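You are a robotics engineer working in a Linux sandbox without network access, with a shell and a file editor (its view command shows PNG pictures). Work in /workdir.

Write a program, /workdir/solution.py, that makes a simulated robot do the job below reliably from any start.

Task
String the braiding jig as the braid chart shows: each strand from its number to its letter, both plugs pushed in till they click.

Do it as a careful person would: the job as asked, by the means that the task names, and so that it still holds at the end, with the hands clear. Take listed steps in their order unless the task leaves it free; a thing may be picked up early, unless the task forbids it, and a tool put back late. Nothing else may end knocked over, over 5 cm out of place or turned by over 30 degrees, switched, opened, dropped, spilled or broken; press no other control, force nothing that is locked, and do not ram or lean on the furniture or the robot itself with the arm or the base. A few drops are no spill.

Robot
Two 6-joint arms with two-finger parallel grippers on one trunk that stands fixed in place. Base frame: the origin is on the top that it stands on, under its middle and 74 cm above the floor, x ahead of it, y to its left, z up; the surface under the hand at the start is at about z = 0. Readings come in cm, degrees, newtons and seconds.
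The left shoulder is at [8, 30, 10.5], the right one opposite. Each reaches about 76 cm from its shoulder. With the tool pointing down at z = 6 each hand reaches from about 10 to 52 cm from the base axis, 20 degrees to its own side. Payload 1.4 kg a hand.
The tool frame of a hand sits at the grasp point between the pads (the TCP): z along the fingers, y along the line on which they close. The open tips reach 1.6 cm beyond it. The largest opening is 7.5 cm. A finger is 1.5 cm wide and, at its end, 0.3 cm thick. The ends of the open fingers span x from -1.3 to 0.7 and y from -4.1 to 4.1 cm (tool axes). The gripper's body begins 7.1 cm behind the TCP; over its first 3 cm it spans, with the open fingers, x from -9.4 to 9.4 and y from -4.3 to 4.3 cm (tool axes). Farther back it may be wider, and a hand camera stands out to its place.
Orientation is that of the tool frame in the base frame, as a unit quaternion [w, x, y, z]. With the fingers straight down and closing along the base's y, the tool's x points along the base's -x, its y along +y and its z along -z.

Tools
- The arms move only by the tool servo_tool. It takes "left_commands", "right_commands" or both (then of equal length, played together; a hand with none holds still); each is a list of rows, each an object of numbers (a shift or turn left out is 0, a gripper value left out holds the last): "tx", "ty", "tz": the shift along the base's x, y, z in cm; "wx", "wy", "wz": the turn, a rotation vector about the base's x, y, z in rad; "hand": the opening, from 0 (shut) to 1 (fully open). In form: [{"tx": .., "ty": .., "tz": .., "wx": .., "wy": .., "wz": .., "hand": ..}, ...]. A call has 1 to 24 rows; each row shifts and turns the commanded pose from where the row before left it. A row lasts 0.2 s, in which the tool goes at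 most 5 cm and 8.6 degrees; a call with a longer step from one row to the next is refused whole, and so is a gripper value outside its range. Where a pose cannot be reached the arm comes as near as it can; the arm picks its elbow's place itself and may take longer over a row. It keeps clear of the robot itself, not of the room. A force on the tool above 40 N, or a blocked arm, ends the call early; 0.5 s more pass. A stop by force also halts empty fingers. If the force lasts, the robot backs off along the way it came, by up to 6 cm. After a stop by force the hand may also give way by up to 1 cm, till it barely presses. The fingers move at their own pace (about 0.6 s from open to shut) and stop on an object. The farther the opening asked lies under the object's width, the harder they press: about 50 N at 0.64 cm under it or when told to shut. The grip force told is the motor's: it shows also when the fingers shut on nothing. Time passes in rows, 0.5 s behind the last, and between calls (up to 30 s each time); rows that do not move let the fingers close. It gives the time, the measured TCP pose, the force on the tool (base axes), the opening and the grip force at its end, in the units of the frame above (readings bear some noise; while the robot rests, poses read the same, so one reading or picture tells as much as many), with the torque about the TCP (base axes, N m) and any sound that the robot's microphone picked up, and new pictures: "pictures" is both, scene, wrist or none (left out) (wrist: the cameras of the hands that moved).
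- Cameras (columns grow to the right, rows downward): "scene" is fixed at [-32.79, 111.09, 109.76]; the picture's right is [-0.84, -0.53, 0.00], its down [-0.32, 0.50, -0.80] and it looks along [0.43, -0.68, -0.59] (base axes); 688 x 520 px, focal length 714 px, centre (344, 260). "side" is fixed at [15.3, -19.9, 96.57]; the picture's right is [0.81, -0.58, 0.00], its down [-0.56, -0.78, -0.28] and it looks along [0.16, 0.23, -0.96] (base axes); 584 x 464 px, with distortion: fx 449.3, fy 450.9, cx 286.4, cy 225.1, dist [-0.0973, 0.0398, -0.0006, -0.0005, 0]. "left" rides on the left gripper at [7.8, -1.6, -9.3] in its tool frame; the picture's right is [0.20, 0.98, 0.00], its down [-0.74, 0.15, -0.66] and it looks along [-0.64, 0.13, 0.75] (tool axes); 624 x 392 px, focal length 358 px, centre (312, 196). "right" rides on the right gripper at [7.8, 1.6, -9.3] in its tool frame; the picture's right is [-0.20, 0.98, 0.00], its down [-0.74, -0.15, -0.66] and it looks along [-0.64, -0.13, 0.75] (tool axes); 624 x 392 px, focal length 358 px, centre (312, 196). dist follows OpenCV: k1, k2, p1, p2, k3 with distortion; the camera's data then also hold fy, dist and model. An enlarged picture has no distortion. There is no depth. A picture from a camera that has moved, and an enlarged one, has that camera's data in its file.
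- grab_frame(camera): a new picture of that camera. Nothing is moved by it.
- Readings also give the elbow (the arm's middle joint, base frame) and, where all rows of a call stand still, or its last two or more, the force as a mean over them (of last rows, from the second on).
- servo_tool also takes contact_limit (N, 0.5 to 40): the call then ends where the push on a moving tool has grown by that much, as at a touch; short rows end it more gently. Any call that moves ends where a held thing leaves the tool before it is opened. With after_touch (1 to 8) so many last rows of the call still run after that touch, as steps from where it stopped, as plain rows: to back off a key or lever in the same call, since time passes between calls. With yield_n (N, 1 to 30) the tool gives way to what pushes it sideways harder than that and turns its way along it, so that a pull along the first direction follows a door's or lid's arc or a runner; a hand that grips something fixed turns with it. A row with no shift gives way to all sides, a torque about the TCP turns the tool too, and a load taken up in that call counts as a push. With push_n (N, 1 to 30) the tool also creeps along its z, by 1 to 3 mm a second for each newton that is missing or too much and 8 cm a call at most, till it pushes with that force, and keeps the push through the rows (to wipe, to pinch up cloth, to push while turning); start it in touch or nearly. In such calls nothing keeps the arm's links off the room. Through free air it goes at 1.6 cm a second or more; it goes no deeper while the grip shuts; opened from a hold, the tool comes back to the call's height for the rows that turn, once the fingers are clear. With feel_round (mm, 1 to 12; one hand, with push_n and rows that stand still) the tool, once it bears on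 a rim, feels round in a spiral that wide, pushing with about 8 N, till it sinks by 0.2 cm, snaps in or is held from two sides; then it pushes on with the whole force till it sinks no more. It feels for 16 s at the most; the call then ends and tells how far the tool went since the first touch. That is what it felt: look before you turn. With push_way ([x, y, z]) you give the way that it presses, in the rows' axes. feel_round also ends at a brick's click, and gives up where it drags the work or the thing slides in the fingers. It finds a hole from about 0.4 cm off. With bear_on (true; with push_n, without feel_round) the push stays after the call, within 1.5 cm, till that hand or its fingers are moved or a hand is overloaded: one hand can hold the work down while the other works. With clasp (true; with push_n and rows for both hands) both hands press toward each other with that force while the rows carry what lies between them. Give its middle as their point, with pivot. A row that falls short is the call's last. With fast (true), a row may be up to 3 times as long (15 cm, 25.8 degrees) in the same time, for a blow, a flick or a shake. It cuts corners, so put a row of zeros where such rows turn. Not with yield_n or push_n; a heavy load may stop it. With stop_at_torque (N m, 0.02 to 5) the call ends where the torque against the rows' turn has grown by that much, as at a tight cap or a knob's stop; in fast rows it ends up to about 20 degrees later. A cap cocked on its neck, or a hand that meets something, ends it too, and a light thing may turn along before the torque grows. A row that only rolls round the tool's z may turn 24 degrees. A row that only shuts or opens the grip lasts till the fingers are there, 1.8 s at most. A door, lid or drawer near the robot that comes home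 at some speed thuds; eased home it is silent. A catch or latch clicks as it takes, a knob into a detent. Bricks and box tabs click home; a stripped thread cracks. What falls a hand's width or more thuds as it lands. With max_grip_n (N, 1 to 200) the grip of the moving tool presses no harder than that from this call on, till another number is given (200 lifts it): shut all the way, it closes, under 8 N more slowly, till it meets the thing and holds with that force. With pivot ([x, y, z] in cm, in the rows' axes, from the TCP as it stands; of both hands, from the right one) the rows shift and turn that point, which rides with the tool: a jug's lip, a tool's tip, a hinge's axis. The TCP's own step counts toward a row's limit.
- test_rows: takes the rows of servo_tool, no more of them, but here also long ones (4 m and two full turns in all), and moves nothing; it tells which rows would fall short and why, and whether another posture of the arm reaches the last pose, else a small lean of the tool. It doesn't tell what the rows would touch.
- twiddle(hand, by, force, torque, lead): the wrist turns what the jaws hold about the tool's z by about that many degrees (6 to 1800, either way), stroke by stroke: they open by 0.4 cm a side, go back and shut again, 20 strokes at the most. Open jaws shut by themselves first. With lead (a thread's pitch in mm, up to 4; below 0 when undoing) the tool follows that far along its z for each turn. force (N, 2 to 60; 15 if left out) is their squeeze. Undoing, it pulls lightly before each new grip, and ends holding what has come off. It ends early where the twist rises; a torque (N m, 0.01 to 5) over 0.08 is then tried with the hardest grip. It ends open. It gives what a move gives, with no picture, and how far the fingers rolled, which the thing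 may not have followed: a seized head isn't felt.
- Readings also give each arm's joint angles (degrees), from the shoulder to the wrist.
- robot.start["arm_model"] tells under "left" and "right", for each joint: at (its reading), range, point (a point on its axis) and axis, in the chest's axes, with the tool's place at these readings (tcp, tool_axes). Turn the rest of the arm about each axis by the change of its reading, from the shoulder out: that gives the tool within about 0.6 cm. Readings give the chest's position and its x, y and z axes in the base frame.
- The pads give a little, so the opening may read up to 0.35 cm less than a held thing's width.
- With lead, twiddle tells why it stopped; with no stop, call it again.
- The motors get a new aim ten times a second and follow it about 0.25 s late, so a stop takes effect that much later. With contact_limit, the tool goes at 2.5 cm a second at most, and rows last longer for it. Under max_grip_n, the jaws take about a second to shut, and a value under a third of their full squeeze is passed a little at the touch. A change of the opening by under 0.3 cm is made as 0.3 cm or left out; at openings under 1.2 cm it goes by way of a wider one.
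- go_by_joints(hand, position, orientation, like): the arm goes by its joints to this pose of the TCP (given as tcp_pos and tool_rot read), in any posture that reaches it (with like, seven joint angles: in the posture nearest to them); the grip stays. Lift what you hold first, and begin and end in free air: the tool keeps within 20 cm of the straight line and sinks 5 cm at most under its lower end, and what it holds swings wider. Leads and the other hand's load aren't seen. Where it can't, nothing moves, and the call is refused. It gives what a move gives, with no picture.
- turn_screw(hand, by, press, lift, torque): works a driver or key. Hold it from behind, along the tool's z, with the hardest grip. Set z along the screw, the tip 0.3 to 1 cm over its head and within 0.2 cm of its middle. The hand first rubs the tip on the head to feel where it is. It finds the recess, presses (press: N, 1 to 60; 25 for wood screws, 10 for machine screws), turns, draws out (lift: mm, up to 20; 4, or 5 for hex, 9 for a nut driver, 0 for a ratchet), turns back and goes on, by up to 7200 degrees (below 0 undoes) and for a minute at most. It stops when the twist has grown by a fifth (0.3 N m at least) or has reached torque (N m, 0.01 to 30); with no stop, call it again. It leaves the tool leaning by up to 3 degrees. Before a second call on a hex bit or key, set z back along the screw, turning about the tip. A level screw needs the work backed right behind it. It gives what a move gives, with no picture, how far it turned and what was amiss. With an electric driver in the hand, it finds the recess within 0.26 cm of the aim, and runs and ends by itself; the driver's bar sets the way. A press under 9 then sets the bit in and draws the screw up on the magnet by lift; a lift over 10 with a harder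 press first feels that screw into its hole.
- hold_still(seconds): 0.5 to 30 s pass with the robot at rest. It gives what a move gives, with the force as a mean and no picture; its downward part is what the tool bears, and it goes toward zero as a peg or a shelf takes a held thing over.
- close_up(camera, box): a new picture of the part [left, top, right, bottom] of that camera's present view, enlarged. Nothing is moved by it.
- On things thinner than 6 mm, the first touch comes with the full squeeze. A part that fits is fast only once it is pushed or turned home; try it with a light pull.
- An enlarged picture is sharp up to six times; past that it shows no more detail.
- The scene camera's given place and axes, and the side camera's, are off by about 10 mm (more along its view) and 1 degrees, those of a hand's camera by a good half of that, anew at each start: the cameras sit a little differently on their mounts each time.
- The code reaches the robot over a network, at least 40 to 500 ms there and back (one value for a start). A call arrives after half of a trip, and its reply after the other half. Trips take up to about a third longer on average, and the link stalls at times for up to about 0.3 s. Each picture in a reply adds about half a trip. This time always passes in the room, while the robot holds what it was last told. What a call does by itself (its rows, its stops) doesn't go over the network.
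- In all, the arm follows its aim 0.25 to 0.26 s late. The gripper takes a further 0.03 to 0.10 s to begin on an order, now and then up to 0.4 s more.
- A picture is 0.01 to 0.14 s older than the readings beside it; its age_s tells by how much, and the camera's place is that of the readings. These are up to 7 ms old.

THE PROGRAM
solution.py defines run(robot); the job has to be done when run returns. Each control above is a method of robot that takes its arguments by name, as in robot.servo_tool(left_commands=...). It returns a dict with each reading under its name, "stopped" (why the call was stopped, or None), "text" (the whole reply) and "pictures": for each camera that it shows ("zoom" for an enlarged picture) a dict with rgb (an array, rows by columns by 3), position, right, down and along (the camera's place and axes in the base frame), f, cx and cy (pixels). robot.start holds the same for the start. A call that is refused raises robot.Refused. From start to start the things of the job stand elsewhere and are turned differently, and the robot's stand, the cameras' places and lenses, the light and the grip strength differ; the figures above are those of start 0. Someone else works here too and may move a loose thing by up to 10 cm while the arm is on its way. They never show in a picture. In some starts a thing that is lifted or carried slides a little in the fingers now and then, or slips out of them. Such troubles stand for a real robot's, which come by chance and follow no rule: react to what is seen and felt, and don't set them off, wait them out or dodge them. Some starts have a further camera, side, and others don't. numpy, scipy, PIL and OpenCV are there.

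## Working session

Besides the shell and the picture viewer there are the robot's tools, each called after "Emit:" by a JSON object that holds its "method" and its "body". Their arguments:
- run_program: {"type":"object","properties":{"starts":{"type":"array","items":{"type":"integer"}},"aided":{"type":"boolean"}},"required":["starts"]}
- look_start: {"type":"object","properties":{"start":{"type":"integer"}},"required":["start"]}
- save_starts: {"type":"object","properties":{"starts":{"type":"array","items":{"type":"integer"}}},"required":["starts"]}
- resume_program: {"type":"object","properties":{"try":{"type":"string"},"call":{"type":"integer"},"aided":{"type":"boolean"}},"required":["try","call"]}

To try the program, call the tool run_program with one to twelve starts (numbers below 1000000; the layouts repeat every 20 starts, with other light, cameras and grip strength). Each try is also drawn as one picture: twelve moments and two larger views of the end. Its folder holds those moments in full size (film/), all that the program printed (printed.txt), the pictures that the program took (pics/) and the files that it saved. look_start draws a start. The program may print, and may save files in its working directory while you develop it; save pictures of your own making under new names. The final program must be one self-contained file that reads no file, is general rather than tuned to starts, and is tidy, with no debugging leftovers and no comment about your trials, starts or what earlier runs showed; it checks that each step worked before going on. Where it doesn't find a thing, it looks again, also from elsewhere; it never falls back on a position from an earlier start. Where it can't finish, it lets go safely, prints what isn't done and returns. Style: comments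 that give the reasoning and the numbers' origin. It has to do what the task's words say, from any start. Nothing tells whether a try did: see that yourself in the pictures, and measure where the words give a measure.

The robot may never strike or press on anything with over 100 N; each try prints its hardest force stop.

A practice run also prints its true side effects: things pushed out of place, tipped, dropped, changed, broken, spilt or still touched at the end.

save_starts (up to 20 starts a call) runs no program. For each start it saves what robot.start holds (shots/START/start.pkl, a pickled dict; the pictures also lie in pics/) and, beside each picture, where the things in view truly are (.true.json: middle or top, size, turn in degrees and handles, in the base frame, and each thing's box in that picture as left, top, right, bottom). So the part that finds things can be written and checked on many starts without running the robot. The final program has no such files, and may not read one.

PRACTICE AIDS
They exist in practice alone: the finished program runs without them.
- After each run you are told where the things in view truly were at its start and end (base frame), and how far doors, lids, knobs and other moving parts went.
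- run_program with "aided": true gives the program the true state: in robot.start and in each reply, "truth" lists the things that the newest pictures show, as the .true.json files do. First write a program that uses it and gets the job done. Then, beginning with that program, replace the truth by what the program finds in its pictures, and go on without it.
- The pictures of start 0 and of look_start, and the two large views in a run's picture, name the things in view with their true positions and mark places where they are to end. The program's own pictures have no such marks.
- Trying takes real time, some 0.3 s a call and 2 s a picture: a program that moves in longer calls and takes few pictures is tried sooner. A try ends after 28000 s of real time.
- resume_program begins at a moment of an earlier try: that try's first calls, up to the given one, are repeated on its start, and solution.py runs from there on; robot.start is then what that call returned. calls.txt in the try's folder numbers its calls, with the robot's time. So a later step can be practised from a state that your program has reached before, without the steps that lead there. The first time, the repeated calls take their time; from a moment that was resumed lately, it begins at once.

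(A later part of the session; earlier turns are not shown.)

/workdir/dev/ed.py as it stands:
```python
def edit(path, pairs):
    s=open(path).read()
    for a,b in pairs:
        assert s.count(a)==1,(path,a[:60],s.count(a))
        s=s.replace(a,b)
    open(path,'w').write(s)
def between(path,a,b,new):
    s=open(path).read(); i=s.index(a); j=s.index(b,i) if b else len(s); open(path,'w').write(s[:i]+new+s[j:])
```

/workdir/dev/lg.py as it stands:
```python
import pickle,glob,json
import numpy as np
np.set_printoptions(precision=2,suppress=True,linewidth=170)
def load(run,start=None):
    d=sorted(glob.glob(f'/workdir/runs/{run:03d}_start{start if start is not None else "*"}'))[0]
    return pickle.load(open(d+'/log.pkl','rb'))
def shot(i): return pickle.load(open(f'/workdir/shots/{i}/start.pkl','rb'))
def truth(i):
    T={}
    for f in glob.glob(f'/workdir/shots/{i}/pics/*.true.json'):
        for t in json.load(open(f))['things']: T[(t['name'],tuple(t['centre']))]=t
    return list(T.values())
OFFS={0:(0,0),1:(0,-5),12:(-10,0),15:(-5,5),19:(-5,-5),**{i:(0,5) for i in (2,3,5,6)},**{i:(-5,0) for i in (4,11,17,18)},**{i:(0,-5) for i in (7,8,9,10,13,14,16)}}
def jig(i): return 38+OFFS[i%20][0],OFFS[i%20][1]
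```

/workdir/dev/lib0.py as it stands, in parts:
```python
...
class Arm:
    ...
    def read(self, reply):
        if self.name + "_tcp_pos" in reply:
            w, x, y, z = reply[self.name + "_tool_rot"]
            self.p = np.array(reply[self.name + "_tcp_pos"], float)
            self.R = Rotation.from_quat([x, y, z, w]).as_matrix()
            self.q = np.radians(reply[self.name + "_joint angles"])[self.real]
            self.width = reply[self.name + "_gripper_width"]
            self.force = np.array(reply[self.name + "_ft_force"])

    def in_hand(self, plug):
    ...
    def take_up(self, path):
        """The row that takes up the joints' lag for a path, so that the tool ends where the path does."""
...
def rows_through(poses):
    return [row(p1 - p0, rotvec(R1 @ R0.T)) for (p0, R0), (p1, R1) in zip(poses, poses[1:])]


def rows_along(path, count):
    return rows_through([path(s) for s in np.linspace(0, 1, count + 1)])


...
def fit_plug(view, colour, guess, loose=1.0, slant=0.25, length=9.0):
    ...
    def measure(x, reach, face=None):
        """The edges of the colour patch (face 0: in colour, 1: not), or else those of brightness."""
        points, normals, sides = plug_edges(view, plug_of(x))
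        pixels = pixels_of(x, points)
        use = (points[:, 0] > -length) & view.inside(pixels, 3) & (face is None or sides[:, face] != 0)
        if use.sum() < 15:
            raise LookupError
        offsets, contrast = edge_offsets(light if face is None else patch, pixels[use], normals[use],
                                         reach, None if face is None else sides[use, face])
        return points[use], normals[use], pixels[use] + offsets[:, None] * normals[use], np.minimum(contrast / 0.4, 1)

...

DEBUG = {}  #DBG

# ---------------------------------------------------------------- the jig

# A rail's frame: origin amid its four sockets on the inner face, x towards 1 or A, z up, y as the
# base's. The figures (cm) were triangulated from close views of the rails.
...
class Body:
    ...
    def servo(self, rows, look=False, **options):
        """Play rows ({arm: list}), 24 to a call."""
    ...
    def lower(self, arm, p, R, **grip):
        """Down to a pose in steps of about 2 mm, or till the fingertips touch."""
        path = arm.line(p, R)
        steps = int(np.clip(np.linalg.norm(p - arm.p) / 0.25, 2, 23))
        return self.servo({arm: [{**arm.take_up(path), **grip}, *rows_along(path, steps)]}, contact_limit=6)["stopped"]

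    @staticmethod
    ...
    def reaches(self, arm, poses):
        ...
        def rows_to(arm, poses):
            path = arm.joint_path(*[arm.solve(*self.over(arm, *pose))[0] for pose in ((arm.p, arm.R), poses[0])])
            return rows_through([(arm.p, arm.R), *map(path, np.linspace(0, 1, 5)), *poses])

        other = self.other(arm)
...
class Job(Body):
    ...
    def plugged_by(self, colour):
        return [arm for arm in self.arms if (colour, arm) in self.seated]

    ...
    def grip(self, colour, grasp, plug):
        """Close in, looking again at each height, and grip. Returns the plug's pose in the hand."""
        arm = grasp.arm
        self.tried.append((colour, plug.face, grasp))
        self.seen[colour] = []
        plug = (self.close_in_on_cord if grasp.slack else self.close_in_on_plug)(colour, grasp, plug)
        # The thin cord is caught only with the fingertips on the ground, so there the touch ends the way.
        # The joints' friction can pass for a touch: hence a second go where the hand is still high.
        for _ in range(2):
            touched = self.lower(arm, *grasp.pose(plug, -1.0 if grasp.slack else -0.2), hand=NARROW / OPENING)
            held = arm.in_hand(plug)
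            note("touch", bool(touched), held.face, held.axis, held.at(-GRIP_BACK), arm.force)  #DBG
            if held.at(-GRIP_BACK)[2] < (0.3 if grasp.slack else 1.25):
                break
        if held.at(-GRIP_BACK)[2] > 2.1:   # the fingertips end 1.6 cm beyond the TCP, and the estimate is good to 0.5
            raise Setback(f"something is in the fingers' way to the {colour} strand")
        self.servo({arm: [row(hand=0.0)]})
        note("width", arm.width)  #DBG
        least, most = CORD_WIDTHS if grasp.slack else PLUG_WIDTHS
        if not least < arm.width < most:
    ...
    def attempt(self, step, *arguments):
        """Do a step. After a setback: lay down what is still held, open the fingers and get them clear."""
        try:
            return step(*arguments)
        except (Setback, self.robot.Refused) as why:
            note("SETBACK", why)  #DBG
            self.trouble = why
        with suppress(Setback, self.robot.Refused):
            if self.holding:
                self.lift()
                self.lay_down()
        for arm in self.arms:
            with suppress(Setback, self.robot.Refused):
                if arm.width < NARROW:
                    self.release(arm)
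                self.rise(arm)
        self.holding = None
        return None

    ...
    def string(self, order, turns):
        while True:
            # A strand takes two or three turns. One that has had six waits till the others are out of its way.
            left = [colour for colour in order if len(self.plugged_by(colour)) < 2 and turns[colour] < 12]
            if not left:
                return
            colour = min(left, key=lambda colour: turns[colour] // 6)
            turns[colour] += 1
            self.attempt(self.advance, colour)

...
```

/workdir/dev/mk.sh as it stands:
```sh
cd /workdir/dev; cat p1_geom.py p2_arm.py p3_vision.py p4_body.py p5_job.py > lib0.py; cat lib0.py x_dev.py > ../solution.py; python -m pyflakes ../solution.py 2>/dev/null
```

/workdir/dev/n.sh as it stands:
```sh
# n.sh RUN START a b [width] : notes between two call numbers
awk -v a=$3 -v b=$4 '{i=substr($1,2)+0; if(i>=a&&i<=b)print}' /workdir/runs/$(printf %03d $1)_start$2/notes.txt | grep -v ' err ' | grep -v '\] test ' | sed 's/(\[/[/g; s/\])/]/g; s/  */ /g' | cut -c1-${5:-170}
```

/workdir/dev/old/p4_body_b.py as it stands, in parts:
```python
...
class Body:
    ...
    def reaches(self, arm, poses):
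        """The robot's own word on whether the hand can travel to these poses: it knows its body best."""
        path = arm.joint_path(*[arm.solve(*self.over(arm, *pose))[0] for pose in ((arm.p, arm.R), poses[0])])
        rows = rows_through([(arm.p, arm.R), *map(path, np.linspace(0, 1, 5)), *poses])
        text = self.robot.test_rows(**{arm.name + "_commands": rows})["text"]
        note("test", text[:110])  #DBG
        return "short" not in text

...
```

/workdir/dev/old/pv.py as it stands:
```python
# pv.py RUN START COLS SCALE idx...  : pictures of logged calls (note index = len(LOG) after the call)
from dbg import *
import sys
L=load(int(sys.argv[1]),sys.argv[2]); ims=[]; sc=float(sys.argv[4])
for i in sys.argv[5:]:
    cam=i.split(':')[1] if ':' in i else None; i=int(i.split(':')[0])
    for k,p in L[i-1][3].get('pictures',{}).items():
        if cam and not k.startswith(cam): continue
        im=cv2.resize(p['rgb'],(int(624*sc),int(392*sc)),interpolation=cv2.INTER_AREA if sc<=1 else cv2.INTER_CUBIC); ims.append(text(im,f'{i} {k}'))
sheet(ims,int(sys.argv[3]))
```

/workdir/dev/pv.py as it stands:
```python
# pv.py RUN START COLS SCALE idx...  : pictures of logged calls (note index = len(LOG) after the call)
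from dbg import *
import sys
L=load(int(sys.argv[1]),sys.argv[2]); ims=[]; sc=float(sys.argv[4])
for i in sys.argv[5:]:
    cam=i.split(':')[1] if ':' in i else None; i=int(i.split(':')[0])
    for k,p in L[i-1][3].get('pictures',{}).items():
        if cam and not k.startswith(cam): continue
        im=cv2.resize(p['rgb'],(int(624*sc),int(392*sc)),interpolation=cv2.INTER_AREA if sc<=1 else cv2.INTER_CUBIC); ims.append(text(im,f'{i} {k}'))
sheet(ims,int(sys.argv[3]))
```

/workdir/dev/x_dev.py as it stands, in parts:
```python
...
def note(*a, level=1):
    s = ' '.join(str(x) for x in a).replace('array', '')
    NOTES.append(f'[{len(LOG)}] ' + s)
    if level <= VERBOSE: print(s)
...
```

Emit:
{"method": "run_program", "body": {"starts": [41,42,44,47,55,56,57,58], "aided": true}}

```text
start 41: the program ran to its end; ended at 1700 s after 781 calls; force stops 0; side effects: none; picture: runs/025_start41/film.png
truly, at the start (base frame, cm): orange strand middle [33.8, 15.3, 0.4]; orange cord plug middle [21.3, 13.8, 0.7], turned -85.0 degrees; orange cord plug middle [46.4, 15.8, 0.7], turned -85.0 degrees; green strand middle [37.3, -29.9, 0.4]; green cord plug middle [25.0, -32.5, 0.7], turned -74.0 degrees; green cord plug middle [49.5, -26.8, 0.7], turned -78.0 degrees; blue strand middle [29.8, 22.2, 0.4]; blue cord plug middle [17.3, 23.8, 0.7], turned -100.0 degrees; blue cord plug middle [42.1, 19.5, 0.7], turned -100.0 degrees; yellow strand middle [36.1, -30.4, 0.5]; yellow cord plug middle [25.5, -23.5, 0.7], turned -121.0 degrees; yellow cord plug middle [47.2, -36.3, 0.7], turned -121.0 degrees; round bead middle [37.5, 38.5, 0.9], turned -73.0 degrees; hex bead middle [30.5, 38.5, 0.8], turned -5.0 degrees; brass stopper middle [37.5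, 45.5, 0.8], turned 90.0 degrees; hex bead middle [44.5, 45.5, 0.8], turned -39.0 degrees
truly, at the end (base frame, cm): orange strand middle [40.8, -5.2, 2.4]; orange cord plug middle [43.5, 5.3, 3.3], turned -180.0 degrees; orange cord plug middle [35.5, -14.4, 3.3], turned 179.0 degrees; green strand middle [43.6, -4.0, 2.6]; green cord plug middle [43.5, -14.4, 3.3], turned -1.0 degrees; green cord plug middle [39.5, 5.4, 3.2], turned 2.0 degrees; blue strand middle [32.4, -3.8, 2.9]; blue cord plug middle [35.5, 5.4, 3.3], turned 1.0 degrees; blue cord plug middle [31.5, -14.4, 3.3], turned 4.0 degrees; yellow strand middle [34.2, -5.2, 2.8]; yellow cord plug middle [39.5, -14.4, 3.3], turned -179.0 degrees; yellow cord plug middle [31.5, 5.4, 3.3], turned -180.0 degrees; hex bead middle [30.5, 38.5, 0.8], turned -5.0 degrees; round bead middle [37.5, 38.5, 0.9], turned -73.0 degrees; round bead middle [30.5, 45.5, 0.9], turned 29.0 degrees; brass stopper middle [37.5, 45.5, 0.8], turned 90.0 degrees
All eight plugs have clicked into the sockets that the chart shows.
seated 8 {'blue': 10, 'yellow': 11, 'orange': 3, 'green': 4}

start 42: the program ran to its end; ended at 803 s after 361 calls; force stops 0; side effects: none; picture: runs/025_start42/film.png
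truly, at the start (base frame, cm): orange strand middle [28.9, 27.2, 0.4]; orange cord plug middle [16.3, 26.1, 0.7], turned -87.0 degrees; orange cord plug middle [41.5, 27.3, 0.7], turned -87.0 degrees; green strand middle [24.1, -20.6, 0.4]; green cord plug middle [12.8, -15.2, 0.7], turned -113.0 degrees; green cord plug middle [35.9, -25.1, 0.7], turned -113.0 degrees; blue strand middle [25.5, 20.7, 0.4]; blue cord plug middle [13.1, 18.5, 0.7], turned -82.0 degrees; blue cord plug middle [38.1, 21.9, 0.7], turned -82.0 degrees; yellow strand middle [38.3, -18.0, 0.4]; yellow cord plug middle [26.5, -13.7, 0.7], turned -107.0 degrees; yellow cord plug middle [50.5, -21.2, 0.7], turned -107.0 degrees; round bead middle [37.5, 48.5, 0.9], turned -73.0 degrees; hex bead middle [30.5, 48.5, 0.8], turned -5.0 degrees; brass stopper middle [37.5, 55.5, 0.8], turned 90.0 degrees; hex bead middle [44.5, 55.5, 0.8], turned -39.0 degrees
truly, at the end (base frame, cm): orange strand middle [40.7, 4.9, 2.5]; orange cord plug middle [43.5, 15.4, 3.3], turned -179.0 degrees; orange cord plug middle [35.5, -4.4, 3.3], turned 179.0 degrees; green strand middle [43.5, 6.0, 2.5]; green cord plug middle [43.5, -4.4, 3.3], turned -1.0 degrees; green cord plug middle [39.5, 15.4, 3.3], turned 1.0 degrees; blue strand middle [35.6, 5.0, 2.3]; blue cord plug middle [35.5, 15.3, 3.3], turned -179.0 degrees; blue cord plug middle [31.5, -4.4, 3.3], turned 179.0 degrees; yellow strand middle [34.9, 5.6, 2.5]; yellow cord plug middle [39.5, -4.4, 3.3], turned -1.0 degrees; yellow cord plug middle [31.5, 15.3, 3.3], turned 1.0 degrees; hex bead middle [30.5, 48.5, 0.8], turned -5.0 degrees; round bead middle [37.5, 48.5, 0.9], turned -73.0 degrees; round bead middle [30.5, 55.5, 0.9],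 turned 29.0 degrees; brass stopper middle [37.5, 55.5, 0.8], turned 90.0 degrees
All eight plugs have clicked into the sockets that the chart shows.
seated 8 {'blue': 3, 'yellow': 5, 'orange': 2, 'green': 2}

start 44: the program ran to its end; ended at 835 s after 401 calls; force stops 0; side effects: none; picture: runs/025_start44/film.png
truly, at the start (base frame, cm): orange strand middle [33.1, 17.5, 0.4]; orange cord plug middle [20.8, 20.2, 0.7], turned -105.0 degrees; orange cord plug middle [45.2, 13.9, 0.6], turned -105.0 degrees; green strand middle [39.6, -27.8, 0.4]; green cord plug middle [27.1, -29.0, 0.7], turned -82.0 degrees; green cord plug middle [52.0, -25.4, 0.7], turned -82.0 degrees; blue strand middle [28.7, 21.5, 0.4]; blue cord plug middle [17.7, 15.5, 0.7], turned -64.0 degrees; blue cord plug middle [40.3, 26.5, 0.7], turned -64.0 degrees; yellow strand middle [31.7, -20.6, 0.4]; yellow cord plug middle [19.2, -19.5, 0.7], turned -92.0 degrees; yellow cord plug middle [44.3, -20.5, 0.7], turned -92.0 degrees; round bead middle [32.5, 43.5, 0.9], turned -73.0 degrees; hex bead middle [25.5, 43.5, 0.8], turned -5.0 degrees; hex bead middle [39.5, 50.5, 0.8], turned -39.0 degrees; brass stopper middle [32.5, 50.5, 0.8], turned 90.0 degrees
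truly, at the end (base frame, cm): orange strand middle [35.8, -0.2, 2.3]; orange cord plug middle [38.5, 10.4, 3.3], turned 180.0 degrees; orange cord plug middle [30.5, -9.3, 3.2], turned 178.0 degrees; green strand middle [38.8, 1.0, 3.1]; green cord plug middle [38.5, -9.4, 3.2], turned 15.0 degrees; green cord plug middle [34.5, 10.4, 3.3], turned -66.0 degrees; blue strand middle [30.6, 0.0, 2.5]; blue cord plug middle [30.5, 10.4, 3.3], turned -179.0 degrees; blue cord plug middle [26.5, -9.3, 3.4], turned 179.0 degrees; yellow strand middle [31.3, 1.2, 2.5]; yellow cord plug middle [34.5, -9.4, 3.3], turned 0.0 degrees; yellow cord plug middle [26.5, 10.4, 3.3], turned 0.0 degrees; hex bead middle [25.5, 43.5, 0.8], turned -5.0 degrees; round bead middle [32.5, 43.5, 0.9], turned -73.0 degrees; round bead middle [25.5, 50.5, 0.9], turned 29.0 degrees; brass stopper middle [32.5, 50.5, 0.8], turned 90.0 degrees
All eight plugs have clicked into the sockets that the chart shows.
seated 8 {'orange': 2, 'blue': 4, 'yellow': 5, 'green': 3}

start 47: the program ran to its end; ended at 615 s after 303 calls; force stops 0; side effects: none; picture: runs/025_start47/film.png
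truly, at the start (base frame, cm): orange strand middle [27.2, 12.5, 0.4]; orange cord plug middle [14.7, 13.2, 0.7], turned -96.0 degrees; orange cord plug middle [39.7, 10.7, 0.7], turned -96.0 degrees; green strand middle [35.2, -33.3, 0.4]; green cord plug middle [23.0, -30.3, 0.7], turned -101.0 degrees; green cord plug middle [47.6, -35.3, 0.7], turned -101.0 degrees; blue strand middle [36.7, 17.1, 0.4]; blue cord plug middle [24.1, 16.0, 0.7], turned -88.0 degrees; blue cord plug middle [49.2, 17.1, 0.7], turned -88.0 degrees; yellow strand middle [28.8, -20.2, 0.4]; yellow cord plug middle [16.2, -20.0, 0.7], turned -88.0 degrees; yellow cord plug middle [41.3, -19.2, 0.7], turned -88.0 degrees; round bead middle [37.5, 38.5, 0.9], turned -73.0 degrees; hex bead middle [30.5, 38.5, 0.8], turned -5.0 degrees; brass stopper middle [37.5, 45.5, 0.8], turned 90.0 degrees; hex bead middle [44.5, 45.5, 0.8], turned -39.0 degrees
truly, at the end (base frame, cm): orange strand middle [40.5, -5.0, 2.4]; orange cord plug middle [43.5, 5.4, 3.3], turned -180.0 degrees; orange cord plug middle [35.5, -14.4, 3.3], turned -180.0 degrees; green strand middle [43.6, -4.0, 2.6]; green cord plug middle [43.5, -14.4, 3.3], turned 0.0 degrees; green cord plug middle [39.5, 5.4, 3.3], turned 0.0 degrees; blue strand middle [34.3, -5.3, 2.4]; blue cord plug middle [35.5, 5.3, 3.3], turned -177.0 degrees; blue cord plug middle [31.5, -14.3, 3.3], turned -178.0 degrees; yellow strand middle [36.9, -3.9, 2.5]; yellow cord plug middle [39.5, -14.4, 3.3], turned 0.0 degrees; yellow cord plug middle [31.5, 5.4, 3.3], turned 0.0 degrees; hex bead middle [30.5, 38.5, 0.8], turned -5.0 degrees; round bead middle [37.5, 38.5, 0.9], turned -73.0 degrees; brass stopper middle [37.5, 45.5,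 0.8], turned 90.0 degrees; braid chart middle [63.9, -4.5, 13.3], turned -90.0 degrees
All eight plugs have clicked into the sockets that the chart shows.
seated 8 {'blue': 3, 'yellow': 2, 'orange': 3, 'green': 2}

start 55: the program ran to its end; ended at 755 s after 409 calls; force stops 0; side effects: none; picture: runs/025_start55/film.png
truly, at the start (base frame, cm): orange strand middle [23.8, 21.0, 0.6]; orange cord plug middle [12.4, 15.5, 0.7], turned 118.0 degrees; orange cord plug middle [34.4, 27.7, 0.7], turned 120.0 degrees; green strand middle [29.4, -22.3, 0.4]; green cord plug middle [17.2, -19.5, 0.7], turned -100.0 degrees; green cord plug middle [41.9, -24.0, 0.7], turned -100.0 degrees; blue strand middle [31.0, 25.9, 0.4]; blue cord plug middle [18.9, 29.4, 0.7], turned -108.0 degrees; blue cord plug middle [42.7, 21.4, 0.7], turned -109.0 degrees; yellow strand middle [33.2, -13.6, 0.4]; yellow cord plug middle [21.1, -9.9, 0.7], turned -104.0 degrees; yellow cord plug middle [45.5, -16.1, 0.7], turned -104.0 degrees; round bead middle [32.5, 48.5, 0.9], turned -73.0 degrees; hex bead middle [25.5, 48.5, 0.8], turned -5.0 degrees; hex bead middle [39.5, 55.5, 0.8], turned -39.0 degrees; brass stopper middle [32.5, 55.5, 0.8], turned 90.0 degrees
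truly, at the end (base frame, cm): orange strand middle [33.3, 6.0, 2.5]; orange cord plug middle [38.5, 15.4, 3.3], turned -1.0 degrees; orange cord plug middle [30.5, -4.4, 3.3], turned 1.0 degrees; green strand middle [38.4, 5.8, 2.4]; green cord plug middle [38.6, -4.4, 3.2], turned -1.0 degrees; green cord plug middle [34.5, 15.4, 3.3], turned 0.0 degrees; blue strand middle [30.8, 5.0, 3.1]; blue cord plug middle [30.6, 15.4, 3.3], turned -179.0 degrees; blue cord plug middle [26.5, -4.4, 3.3], turned -180.0 degrees; yellow strand middle [31.8, 6.2, 2.9]; yellow cord plug middle [34.5, -4.4, 3.3], turned 0.0 degrees; yellow cord plug middle [26.5, 15.4, 3.3], turned -1.0 degrees; hex bead middle [25.5, 48.5, 0.8], turned -5.0 degrees; round bead middle [32.5, 48.5, 0.9], turned -73.0 degrees; round bead middle [25.5, 55.5, 0.9], turned 29.0 degrees; brass stopper middle [32.5, 55.5, 0.8], turned 90.0 degrees
All eight plugs have clicked into the sockets that the chart shows.
seated 8 {'orange': 2, 'blue': 3, 'yellow': 3, 'green': 4}

start 56: the program ran to its end; ended at 822 s after 373 calls; force stops 0; side effects: none; picture: runs/025_start56/film.png
truly, at the start (base frame, cm): orange strand middle [24.0, 15.4, 0.4]; orange cord plug middle [11.4, 14.7, 0.7], turned -89.0 degrees; orange cord plug middle [36.5, 15.0, 0.7], turned -89.0 degrees; green strand middle [26.8, -17.2, 0.4]; green cord plug middle [15.9, -11.0, 0.6], turned -117.0 degrees; green cord plug middle [38.4, -22.1, 0.6], turned -115.0 degrees; blue strand middle [37.0, 21.7, 0.4]; blue cord plug middle [24.5, 23.0, 0.7], turned -98.0 degrees; blue cord plug middle [49.4, 19.3, 0.7], turned -98.0 degrees; yellow strand middle [26.1, -24.9, 0.4]; yellow cord plug middle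 [13.9, -21.7, 0.7], turned -102.0 degrees; yellow cord plug middle [38.5, -26.9, 0.7], turned -102.0 degrees; round bead middle [37.5, 38.5, 0.9], turned -73.0 degrees; hex bead middle [30.5, 38.5, 0.8], turned -5.0 degrees; brass stopper middle [37.5, 45.5, 0.8], turned 90.0 degrees; hex bead middle [44.5, 45.5, 0.8], turned -39.0 degrees
truly, at the end (base frame, cm): orange strand middle [41.0, -5.1, 2.7]; orange cord plug middle [43.5, 5.4, 3.3], turned 177.0 degrees; orange cord plug middle [35.5, -14.4, 3.3], turned -178.0 degrees; green strand middle [43.6, -4.0, 2.8]; green cord plug middle [43.5, -14.4, 3.3], turned -1.0 degrees; green cord plug middle [39.5, 5.4, 3.3], turned 1.0 degrees; blue strand middle [35.6, -5.0, 2.3]; blue cord plug middle [35.5, 5.4, 3.3], turned -180.0 degrees; blue cord plug middle [31.5, -14.3, 3.2], turned -179.0 degrees; yellow strand middle [36.8, -3.8, 2.5]; yellow cord plug middle [39.5, -14.3, 3.3], turned 0.0 degrees; yellow cord plug middle [31.5, 5.4, 3.3], turned 0.0 degrees; hex bead middle [30.5, 38.5, 0.8], turned -5.0 degrees; round bead middle [37.5, 38.5, 0.9], turned -73.0 degrees; round bead middle [30.5, 45.5, 0.9], turned 29.0 degrees; brass stopper middle [37.5, 45.5, 0.8], turned 90.0 degrees
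All eight plugs have clicked into the sockets that the chart shows.
seated 8 {'blue': 4, 'yellow': 3, 'orange': 4, 'green': 2}

start 57: the program ran to its end; ended at 587 s after 288 calls; force stops 0; side effects: none; picture: runs/025_start57/film.png
truly, at the start (base frame, cm): orange strand middle [29.7, 19.6, 0.5]; orange cord plug middle [17.1, 18.7, 0.6], turned -88.0 degrees; orange cord plug middle [42.3, 19.4, 0.7], turned -89.0 degrees; green strand middle [33.1, -29.5, 0.4]; green cord plug middle [20.6, -27.6, 0.7], turned -96.0 degrees; green cord plug middle [45.6, -30.3, 0.7], turned -96.0 degrees; blue strand middle [33.8, 20.5, 0.4]; blue cord plug middle [22.6, 26.2, 0.7], turned -119.0 degrees; blue cord plug middle [44.5, 13.8, 0.7], turned -119.0 degrees; yellow strand middle [35.6, -21.4, 0.4]; yellow cord plug middle [23.1, -21.2, 0.7], turned -88.0 degrees; yellow cord plug middle [48.2, -20.5, 0.7], turned -88.0 degrees; round bead middle [32.5, 43.5, 0.9], turned -73.0 degrees; hex bead middle [39.5, 50.5, 0.8], turned -39.0 degrees; braid chart middle [59.0, 3.9, 13.3], turned -92.0 degrees; bead leaflet middle [58.9, 61.5, 13.3], turned -90.0 degrees
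truly, at the end (base frame, cm): orange strand middle [36.0, -0.2, 2.3]; orange cord plug middle [38.5, 10.4, 3.3], turned -179.0 degrees; orange cord plug middle [30.5, -9.4, 3.3], turned 178.0 degrees; green strand middle [36.9, 1.3, 2.4]; green cord plug middle [38.5, -9.4, 3.3], turned 1.0 degrees; green cord plug middle [34.4, 10.3, 3.3], turned -3.0 degrees; blue strand middle [30.6, 0.0, 2.3]; blue cord plug middle [30.5, 10.3, 3.3], turned 180.0 degrees; blue cord plug middle [26.5, -9.4, 3.3], turned 180.0 degrees; yellow strand middle [32.1, 1.2, 2.9]; yellow cord plug middle [34.5, -9.4, 3.3], turned 0.0 degrees; yellow cord plug middle [26.5, 10.4, 3.3], turned 0.0 degrees; round bead middle [32.5, 43.5, 0.9], turned -73.0 degrees; braid chart middle [59.0, 3.9, 13.3], turned -92.0 degrees; bead leaflet middle [58.9, 61.5, 13.3], turned -90.0 degrees
All eight plugs have clicked into the sockets that the chart shows.
seated 8 {'orange': 2, 'blue': 2, 'yellow': 3, 'green': 2}

start 58: the program ran to its end; ended at 792 s after 407 calls; force stops 0; side effects: none; picture: runs/025_start58/film.png
truly, at the start (base frame, cm): orange strand middle [21.6, 18.4, 0.4]; orange cord plug middle [9.1, 16.6, 0.7], turned -84.0 degrees; orange cord plug middle [34.2, 19.1, 0.7], turned -84.0 degrees; green strand middle [26.8, -27.7, 0.4]; green cord plug middle [14.4, -30.0, 0.7], turned -77.0 degrees; green cord plug middle [38.9, -24.3, 0.7], turned -77.0 degrees; blue strand middle [28.6, 29.8, 0.4]; blue cord plug middle [17.8, 23.2, 0.7], turned -61.0 degrees; blue cord plug middle [39.8, 35.3, 0.7], turned -61.0 degrees; yellow strand middle [32.8, -17.2, 0.4]; yellow cord plug middle [20.3, -18.6, 0.7], turned -81.0 degrees; yellow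 cord plug middle [45.1, -14.6, 0.7], turned -81.0 degrees; round bead middle [32.5, 43.5, 0.9], turned -73.0 degrees; hex bead middle [25.5, 43.5, 0.8], turned -5.0 degrees; hex bead middle [39.5, 50.5, 0.8], turned -39.0 degrees; brass stopper middle [32.5, 50.5, 0.8], turned 90.0 degrees
truly, at the end (base frame, cm): orange strand middle [36.0, -0.2, 2.6]; orange cord plug middle [38.5, 10.3, 3.3], turned -180.0 degrees; orange cord plug middle [30.5, -9.4, 3.3], turned 180.0 degrees; green strand middle [38.7, 1.1, 2.6]; green cord plug middle [38.5, -9.4, 3.3], turned -1.0 degrees; green cord plug middle [34.5, 10.4, 3.3], turned 0.0 degrees; blue strand middle [29.7, 0.6, 2.6]; blue cord plug middle [30.6, 10.4, 3.3], turned -177.0 degrees; blue cord plug middle [26.5, -9.4, 3.3], turned -179.0 degrees; yellow strand middle [31.9, 1.1, 2.8]; yellow cord plug middle [34.5, -9.4, 3.3], turned 0.0 degrees; yellow cord plug middle [26.5, 10.4, 3.3], turned 0.0 degrees; hex bead middle [25.5, 43.5, 0.8], turned -5.0 degrees; round bead middle [32.5, 43.5, 0.9], turned -73.0 degrees; round bead middle [25.5, 50.5, 0.9], turned 29.0 degrees; brass stopper middle [32.5, 50.5, 0.8], turned 90.0 degrees
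All eight plugs have clicked into the sockets that the chart shows.
seated 8 {'blue': 4, 'yellow': 2, 'orange': 3, 'green': 3}
```

```bash
cd /workdir/dev; sh mk.sh; for s in 41 42 44 47 55 56 57 58; do echo "## $s"; grep -h 'DROP\|SETBACK\|>>\|NB gone' /workdir/runs/025_start$s/notes.txt | grep -v 'dropped$\|head pan' | sed 's/  */ /g; s/SETBACK//; s/NB //' | cut -c1-75 | awk '{k=$0; sub(/^\[[0-9]*\] */,"",k); if(k==p){n++}else{if(n)printf "(+%d) ",n; n=0; printf "%s | ",$0}; p=k}'; echo; done
```

```text
## 41
[15] gone blue | [63] DROP blue 0 left [-2.26 8.33 4.47] | [83]  the blue plug sits badly in the fingers | (+2) [176] DROP yellow 0 right [-12.02 -19.56 29. ] | [177] >> ['heard: thud, thud'] | [377] DROP orange 1 right [-2.17 -8.19 4.43] | [424]  something is in the fingers' way to the green strand | [440]  the fingers did not close on the green strand alone | [586] >> ['left hand out of reach, approached as far as the arm can: row 8  | [586]  the left hand did not get there: out of reach | 
## 42
[102] DROP yellow 0 right [-11.2 -19.32 28.99] | [103] >> ['heard: thud'] | [130] DROP yellow 0 right [-14.03 -1.32 30.59] | [154] DROP yellow 0 left [-18.95 -2.83 30.63] | [155] >> ['heard: thud'] | 
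## 44
[74] gone blue | [228] DROP yellow 1 left [-6.41 6.76 3.93] | [255] DROP yellow 1 left [-6.22 7.94 4.34] | [328] DROP green 0 right [-11.59 -4.06 19.98] | [329] >> ['heard: thud'] | 
## 47
[31] DROP blue 0 left [-1.79 8.86 9.25] | [171] DROP orange 0 left [5.93 6.31 6.32] | [183] gone orange | 
## 55
[209] DROP yellow 0 right [ 1.9 -7.97 4.89] | [298] DROP green 0 right [ 6.17 -6.22 4.22] | [334] DROP green 0 right [ 6.41 -5.78 7.34] | 
## 56
[63] DROP blue 1 right [-6.07 -8.36 4.67] | [94] gone blue | [125]  the right hand did not get there: stopped in row 6 (right hand): the | [214] DROP orange 0 left [5.97 7.23 4.16] | [279] DROP orange 1 right [-2.03 -7.05 3.8 ] | 
## 57
[187] DROP yellow 1 left [-6.15 7.32 4.88] | 
## 58
[32] DROP blue 0 left [-16.24 -0.89 20.09] | [33] >> ['heard: thud'] | [52]  the fingers did not close on the blue strand alone | [340] DROP green 0 right [ 2.47 -25.84 30.01] | [341] >> ['heard: thud'] | 
```

```bash
cd /workdir/dev; grep -h '\[125\]' /workdir/runs/025_start56/notes.txt | cut -c1-200; sh n.sh 25 56 108 125 110; echo; sh n.sh 25 41 64 620 110 | grep '==\|NB\|SETB\|held' | awk '/==/{l=$0; next} {if(l)print l; l=""; print}' | head -70
```

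```text
[125]    r to [ 12.74 -22.1    9.62] err [2.08 0.22 0.82] [-0.18  0.04  0.03]
[125] SETBACK the right hand did not get there: stopped in row 6 (right hand): the arm was blocked (arm near the robot's body); the commanded pose is now the measured one
[110] rail (8, [ 37.97, -15.64, 3.39], [-1.49, -0.28, 0.42])
[113] held 0.96 [ 1.42 -0.06 0.88] [ 1. -0. 0.03] 1.42 0.83
[114] rail (4, [ 37.91, -15.48, 3.48], [-1.28, -0.4 , 0.47])
[115] gap 0.1 [-0.02 0.2 -0.03]
[116] push 6 [-0.06 -0.91 0.11] [ 0.15 -0.49 0.11] [0.12, 8.39, -0.33] None
[117] push 12 [-0.09 -1.17 0.13] [-0.07 -0.25 -0.08] [-1.11, 12.01, -1.19] None
[118] push 16 [-0.1 -1.7 0.13] [-0.7 0.4 -0.27] [-0.85, 15.43, -0.59] snap
[123] == yellow 8 right True 0 0 0 [-24.74 -18.09 0.67] 169 3.8 
[125] SETBACK the right hand did not get there: stopped in row 6 (right hand): the arm was blocked (arm near t

[66] NB after 0.0
[66] SETBACK dropped
[76] == blue 24 left True 0 0 0 [-1.11 9.52 1.83] 101 1.5 
[83] held 0.88 [ 0.66 -0.02 0.92] [0.81 0.16 0.56] 0.81 0.47
[83] SETBACK the blue plug sits badly in the fingers
[93] == blue 79 left True 0 10 0 [-1.08 9.4 1.76] 99 1.7 
[100] held 0.91 [0.05 0.22 2.35] [0.85 0.09 0.51] 0.06 2.32
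[100] SETBACK the blue plug sits badly in the fingers
[118] == blue 103 left True 0 18 0 [-1.23 9.52 1.96] 101 2.2 
[126] held 0.99 [ 0.82 -0.01 1.67] [0.84 0.01 0.54] 0.97 1.15
[126] SETBACK the blue plug sits badly in the fingers
[146] == blue 120 right True 0 0 7 [-7.26 -8.71 1.95] -128 1.4 
[154] NB lay blue [ -7.07 -22.82 0.65] -174
[166] == yellow 13 right True 0 0 0 [-12.75 -19.14 0.55] 146 2.4 
[173] held 1.0 [ 1.59 -0.08 1.03] [ 1. -0. 0.01] 1.59 1.01
[176] NB DROP yellow 0 right [-12.02 -19.56 29. ]
[179] NB after 0.0
[179] SETBACK dropped
[188] == yellow 116 right False 0 0 0 [ -0.26 -20.45 0.75] -11 2.4 
[197] NB lay yellow [ 13. -27.79 0.65] -3
[214] == yellow 93 right False 0 0 0 [ 12.8 -28.06 0.72] -3 1.9 
[223] NB lay yellow [ 13. -27.79 0.65] -3
[240] == yellow 119 right False 0 0 4 [ 8.84 -27.83 0.65] 3 5.4 
[248] NB lay yellow [ 9.01 -27.58 0.65] -3
[265] == yellow 150 right False 15 0 0 [ 13.14 -28.23 0.68] -5 4.1 
[274] NB lay yellow [ 13. -27.79 0.65] -3
[310] == yellow 153 right False 0 0 7 [ 5.68 -28.45 0.65] -4 8.2 
[318] NB lay yellow [ 6.01 -27.43 0.65] -3
[332] == orange 12 left True 0 0 0 [-17.53 18.24 0.62] -177 1.4 
[339] held 0.99 [1.52 0.06 0.89] [1. 0.01 0.01] 1.52 0.87
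[348] held 1.0 [ 1.54 -0.05 0.85] [1. 0. 0.01] 1.54 0.83
[362] == orange 125 right True 0 -18 0 [-10.99 -5.84 0.32] -151 0.0 
[369] held 0.99 [ 1.68 -0.06 0.88] [ 1. -0. 0.03] 1.68 0.83
[375] held 0.99 [ 1.59 -0.03 0.89] [1. 0.01 0.04] 1.59 0.84
[377] NB DROP orange 1 right [-2.17 -8.19 4.43]
[380] NB after 1.12
[380] SETBACK dropped
[383] NB lay orange [-14.78 -3.47 0.65] -146
[392] == orange 33 right True 0 -10 0 [-12.12 -2.63 0.32] -151 0.7 
[399] held 0.99 [ 1.37 -0. 1.12] [ 1. -0. 0.05] 1.37 1.05
[405] held 1.0 [ 1.29 -0.04 1.1 ] [1. 0. 0.06] 1.29 1.02
[418] == green 210 right True 0 0 0 [-14.17 -29.36 0.53] -160 6.8 {'yellow'}
[424] SETBACK something is in the fingers' way to the green strand
[433] == green 264 right True 0 10 0 [-14.69 -29.26 0.6 ] -161 8.1 {'yellow'}
[440] SETBACK the fingers did not close on the green strand alone
[449] == green 315 right True 0 -10 0 [-13.9 -29.18 0.65] -161 5.2 {'yellow'}
[456] held 0.98 [ 1.44 -0.06 1.23] [ 1. -0. 0.02] 1.44 1.2
[466] held 0.83 [ 1.37 -0.05 1.22] [ 1. -0. 0.02] 1.37 1.19
[480] == green 64 left True 0 18 0 [-11.59 6.02 0.32] 154 0.4 
[487] held 0.99 [1.55 0.02 1.05] [1. 0.01 0.03] 1.55 1.01
[493] held 0.98 [ 1.57 -0.04 1. ] [ 1. -0. 0.03] 1.58 0.96
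[511] == blue 94 right False 0 0 0 [ 11.61 -19.03 0.6 ] 48 1.3 
[521] NB lay blue [ 12.52 -18.44 0.65] 9
[536] == blue -11 right True 0 0 0 [-14.38 -17.4 0.49] 168 1.2 
[543] held 0.98 [ 1.84 -0.03 0.98] [1. 0. 0.02] 1.84 0.95
[552] held 0.93 [ 1.72 -0.04 0.93] [ 1. -0. 0.02] 1.72 0.9
[575] == blue 5 left True -12 10 0 [-23.51 -4.09 0.5 ] -133 5.0 
[583] held 1.0 [1.92 0.11 1.48] [1. 0.01 0.09] 1.92 1.31
[586] SETBACK the left hand did not get there: out of reach
[587] NB lay blue [-20.26 9.62 0.65] 125
[598] == blue -12 left True 0 0 0 [-20.63 8.99 0.32] 150 3.6 
[605] held 1.0 [1.9 0.04 0.82] [ 1. -0. -0.01] 1.9 0.83
[611] held 0.98 [ 1.86 -0.04 0.85] [ 1. -0. -0.01] 1.86 0.86
```

```bash
cd /workdir/dev; awk '{i=substr($1,2)+0; if(i>=121&&i<=146)print}' /workdir/runs/025_start56/notes.txt | sed 's/  */ /g' | cut -c1-130; python - <<'EOF'
import lg
L=lg.load(25,56)
e=L[124]; print([ {k:round(v,2) for k,v in r.items()} for r in e[2]['right_commands']]); print('\n'.join(l for l in e[3]['text'].split('\n') if not l.startswith(('left','chest')))[:900])
EOF
python pv.py 25 56 2 0.8 125; grep -l blocked /workdir/runs/02*/notes.txt
```

```text
[121] r to [ 30.69 -14.06 7.59] err [-0.09 -0.5 0.13] [-0.92 0.15 -0.45]
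[122] r to [ 30.6 -14.56 12.5 ] err [-0.03 -0.02 -0.13] [ 0. 0.16 -0.01]
[123] test every row is in reach
[123] == yellow 8 right True 0 0 0 [-24.74 -18.09 0.67] 169 3.8 
[124] r to [ 21. -22.1 12.5] err [-0.03 0.12 0.18] [-0.14 -0.77 -0.19]
[125] r to [ 12.74 -22.1 9.62] err [2.08 0.22 0.82] [-0.18 0.04 0.03]
[125] SETBACK the right hand did not get there: stopped in row 6 (right hand): the arm was blocked (arm near the robot's body); th
[126] r to [ 21. -21.88 12.5 ] err [ 0.04 -0.02 0. ] [-0.19 0.36 0. ]
[127] test right hand would fall short: row 12, 15, 16, 17 (row 12: the arm would meet the robot's body; short by 0.4 cm 
[128] test right hand would fall short: row 12, 13, 14, 15, 16, 17 (row 12: the arm would meet the robot's body; short by
[129] test right hand would fall short: row 17 (row 17: the arm would meet the robot's body; short by 3.2 cm and 0.0 degr
[130] test right hand would fall short: row 17 (row 17: the arm would meet the robot's body; short by 0.5 cm and 0.0 degr
[131] test right hand would fall short: row 12, 13, 14, 15, 16, 17 (row 12: the arm would meet the robot's body; short by
[132] test every row is in reach
[132] == yellow 17 right True 0 -18 0 [-24.74 -18.09 0.67] 169 3.4 
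[133] r to [ 21. -19.38 12.5 ] err [0.14 0.07 0.11] [ 0.05 -0.41 -0.07]
[134] r to [ 13.27 -19.38 9.18] err [0.08 0.04 0.01] [ 1. -0.55 0.06]
[134] look [(([-0.13, 0.14, -0.07]), 2), (([27.22, -4.92, 0.08]), -178)]
[135] test right hand would fall short: row 12, 13, 14, 15, 16, 17 (row 12: the arm would meet the robot's body; short by
[136] test right hand would fall short: row 12, 13, 14, 15, 16, 17 (row 12: the arm would meet the robot's body; short by
[137] test right hand would fall short: row 15, 16, 17 (row 15: the arm would meet the robot's body; short by 0.7 cm and 
[138] test right hand would fall short: row 17 (row 17: the arm would meet the robot's body; short by 3.5 cm and 0.0 degr
[139] test right hand would fall short: row 12, 13, 14, 15, 16, 17 (row 12: the arm would meet the robot's body; short by
[140] test every row is in reach
[140] == yellow 17 right True 0 -18 0 [-24.87 -17.95 0.59] 171 4.1 
[141] r to [ 14.5 -20.98 4.6 ] err [ 0. -0.05 -0.08] [-1.27 0.68 0.07]
[142] hover 3.2 1.0 [1.46 0.12 4.11] [ 1. 0.03 -0.03] [ 13. -22.08 0.55]
[143] r to [ 14.65 -21.51 3.19] err [-0.18 -0.01 -0.1 ] [0.06 0.17 0.2 ]
[144] hover 1.8 1.0 [1.48 0.06 2.63] [ 1. 0.01 -0. ] [ 12.91 -22.02 0.56]
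[145] touch True [1.63 0.06 1.53] [ 1. 0.01 -0. ] [0.08 0.05 1.54] [0.7 0.2 0. ]
[146] touch True [1.62 0.09 1.55] [ 1. 0. -0.] [0.07 0.08 1.55] [-1. 0.3 0.1]
[{'tx': -0.03, 'ty': 0.04, 'tz': -0.1, 'wx': -0.0, 'wy': 0.0, 'wz': 0.01, 'hand': 1.0}, {'tx': -2.19, 'ty': 0.23, 'tz': -0.56, 'wx': 0.0, 'wy': 0.0, 'wz': 0.0}, {'tx': -2.12, 'ty': 0.05, 'tz': -0.7, 'wx': 0.0, 'wy': 0.0, 'wz': 0.0}, {'tx': -2.02, 'ty': -0.12, 'tz': -0.83, 'wx': 0.0, 'wy': 0.0, 'wz': 0.0}, {'tx': -1.91, 'ty': -0.27, 'tz': -0.96, 'wx': -0.0, 'wy': 0.0, 'wz': 0.0}, {'tx': 0.0, 'ty': 0.0, 'tz': 0.0, 'wx': 0.0, 'wy': 0.0, 'wz': 0.0}]
clock: 298.4
right_tcp_pos: [14.82, -21.88, 10.44]
right_tool_rot: [-0.006, 0.097, 0.995, -0.001]
right_ft_force: [-0.3, -0.1, -0.8]
right_torque: [-0.01, -0.01, -0.05]
right_gripper_width: 7.49
right_grip_force: 0.0
right_joint angles: [28.7, -26.9, 0.0, 129.8, 77.7, 89.7, 39.8]
right_elbow: [-2.71, -34.8, 34.0]
right joints allow a turn about the tool's z of: [60.0, -170.0]
stops so far: 1
stopped in row 6 (right hand): the arm was blocked (arm near the robot's body); the commanded pose is now the measured one
/workdir/runs/025_start56/notes.txt
```

```bash
cd /workdir/dev; python - <<'EOF'
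import glob,pickle,collections
C=collections.Counter()
for d in sorted(glob.glob('/workdir/runs/02[1245]_*')):
    L=pickle.load(open(d+'/log.pkl','rb'))
    for k,p in L[0][3]['pictures'].items(): C[k,p['rgb'].shape[:2],'dist' in p]+=1
    C['f',round(L[0][3]['pictures']['left']['f'],-1)]+=1
print(C)
EOF
du -sh /workdir/runs; df -h /workdir | tail -1; grep -v '#DBG' lib0.py | awk 'length>120' | wc -l; grep -v '#DBG' lib0.py | wc
```

```text
Counter({('scene', (520, 688), False): 32, ('right', (392, 624), False): 32, ('left', (392, 624), False): 32, ('side', (464, 584), True): 32, ('f', 360.0): 32})
6.8G	/workdir/runs
/dev/vda        252G  8.8G   73G  11% /
15
   1411    9438   73496
```

```bash
cd /workdir/dev; cat > e18.py <<'EOF'
from ed import *
s=open('p1_geom.py').read()
open('p1_geom.py','w').write('''"""String the braiding jig as its chart shows.

The hands' cameras find the jig by the marks on its rails, read the chart and find the four strands.
The left hand serves the number rail and the right hand the letter rail. A hand takes a plug from
above, lets the strand's free end down before the jig, aims by its own camera and pushes till the
plug clicks; then the other hand does the same with the free end. A plug that lies awkwardly is first
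laid elsewhere, by itself or by its cord. At the end each hand looks along its rail.

The arms and cameras are off by up to 6 degrees. So whatever has to be exact is measured by the camera
of the hand that does the work, from close by and in the same posture. Lengths are in cm.
"""
'''+s)
edit('p2_arm.py',[('''            self.force = np.array(reply[self.name + "_ft_force"])
''','''            self.force = np.array(reply[self.name + "_ft_force"])  #DBG
''')])
edit('p3_vision.py',[('''

DEBUG = {}  #DBG

''','''

DEBUG = {}  #DBG
'''),
('''        return points[use], normals[use], pixels[use] + offsets[:, None] * normals[use], np.minimum(contrast / 0.4, 1)''','''        return points[use], normals[use], pixels[use] + offsets[:, None] * normals[use], np.minimum(contrast / 0.4, 1)'''),
])
edit('p4_body.py',[
('''        return self.servo({arm: [{**arm.take_up(path), **grip}, *rows_along(path, steps)]}, contact_limit=6)["stopped"]
''','''        self.servo({arm: [{**arm.take_up(path), **grip}, *rows_along(path, steps)]}, contact_limit=6)
'''),
('''            return rows_through([(arm.p, arm.R), *map(path, np.linspace(0, 1, 5)), *poses])
''','''            rows = rows_through([(arm.p, arm.R), *map(path, np.linspace(0, 1, 5)), *poses])
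            return [{**step, "hand": 1.0} for step in rows]   # open, the hand is at its widest
'''),
])
edit('p5_job.py',[
('touched = self.lower(','self.lower('),('note("touch", bool(touched), ','note("touch", '),
('''            # A strand takes two or three turns. One that has had six waits till the others are out of its way.
            left = [colour for colour in order if len(self.plugged_by(colour)) < 2 and turns[colour] < 12]
''','''            # A strand takes two or three turns. After every four it waits for the others, which may be in its way.
            left = [colour for colour in order if len(self.plugged_by(colour)) < 2 and turns[colour] < 16]
'''),('turns[colour] // 6','turns[colour] // 4'),
('''        try:
            return step(*arguments)
        except (Setback, self.robot.Refused) as why:
''','''        mishaps = (Setback, self.robot.Refused, ValueError)   # the last is a fit that has no solution
        try:
            return step(*arguments)
        except mishaps as why:
'''),
('''        with suppress(Setback, self.robot.Refused):
            if self.holding:''','''        with suppress(*mishaps):
            if self.holding:'''),
('''            with suppress(Setback, self.robot.Refused):
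                if arm.width''','''            with suppress(*mishaps):
                if arm.width'''),
('''note("SETBACK", why)  #DBG''','''note("SETBACK", repr(why))  #DBG'''),
])
EOF
python e18.py; sh mk.sh; grep -v '#DBG' lib0.py | awk 'length>120 {print NR": "$0}'
```

```text
251:              "yellow": lambda: np.minimum(gb - np.minimum(1.5 * rg + 0.55, 1.2), np.minimum(rg - 0.05, 0.8 - rg))}[colour]()
312:     parts = [(points, normals, np.column_stack([np.zeros(len(points)) + side for side in sides])) for points, normals, *sides in parts]
362:             x = least_squares(lambda x: np.r_[weight * ((pixels_of(x, points) - edges) * normals).sum(1) / (0.4 * reach),
375:         scores = [measure(x, max(0.015 * scale, 0.8))[3].mean() + 0.5 * share(x) - 0.3 * np.linalg.norm(x[3:]) for x in fits]
442:     return ndimage.uniform_filter(1.0 * (colour_score(view.sample(view.rgb, grid), colour) > 0), (12, 26), mode="constant"), grid
458:     return {colour for colour in COLOURS if ndimage.binary_erosion(colour_score(patch, colour) > 0, np.ones((3, 3))).sum() > 8}
518:         if depth > 0.5 and grey[box][ndimage.binary_dilation(halo) & ~halo].min() > 1.5 * np.percentile(grey[box][spot], 20):
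648:         masks = [ndimage.binary_opening((colour_score(view.rgb, colour) > 0) & near, np.ones((2, 2))) for colour in COLOURS]
952:             points[on_chart | (np.abs(points[:, 1] - middle[1]) > FREE_GROUND + 4) | (np.linalg.norm(sight, axis=1) > 42)] = np.nan
970:             holds, points, cord = [hold(plug, 0)], strand_pixels(view, colour, floor)[1], (plug.at(-GRIP_BACK - 2.5), plug.axis)
1057:         others = [hold.plug.face for other in COLOURS if other != colour for seen in self.distinct(other) for hold in seen.holds]
1064:                 yield Plug(base + (18 + grasp.slack) * way, -way) if grasp.upright else Plug(base + (45 - grasp.slack) * way, way)
1115:                 self.seen[colour] = fresh + [seen for seen in self.seen[colour] if np.linalg.norm(seen.plug.face - hold.plug.face) > 14]
1148:             self.line(grasp.arm, *grasp.pose(plug, height), step=1.5, hand=(NARROW + height / 2) / OPENING, look=height > 2)
1185:         if share < SEEN or abs(held.face[1]) > 0.4 or not -0.25 < held.axis[2] < 0.5 or not 1.0 < jut < 2.6 or held.at(-jut)[2] > 1.6:
```

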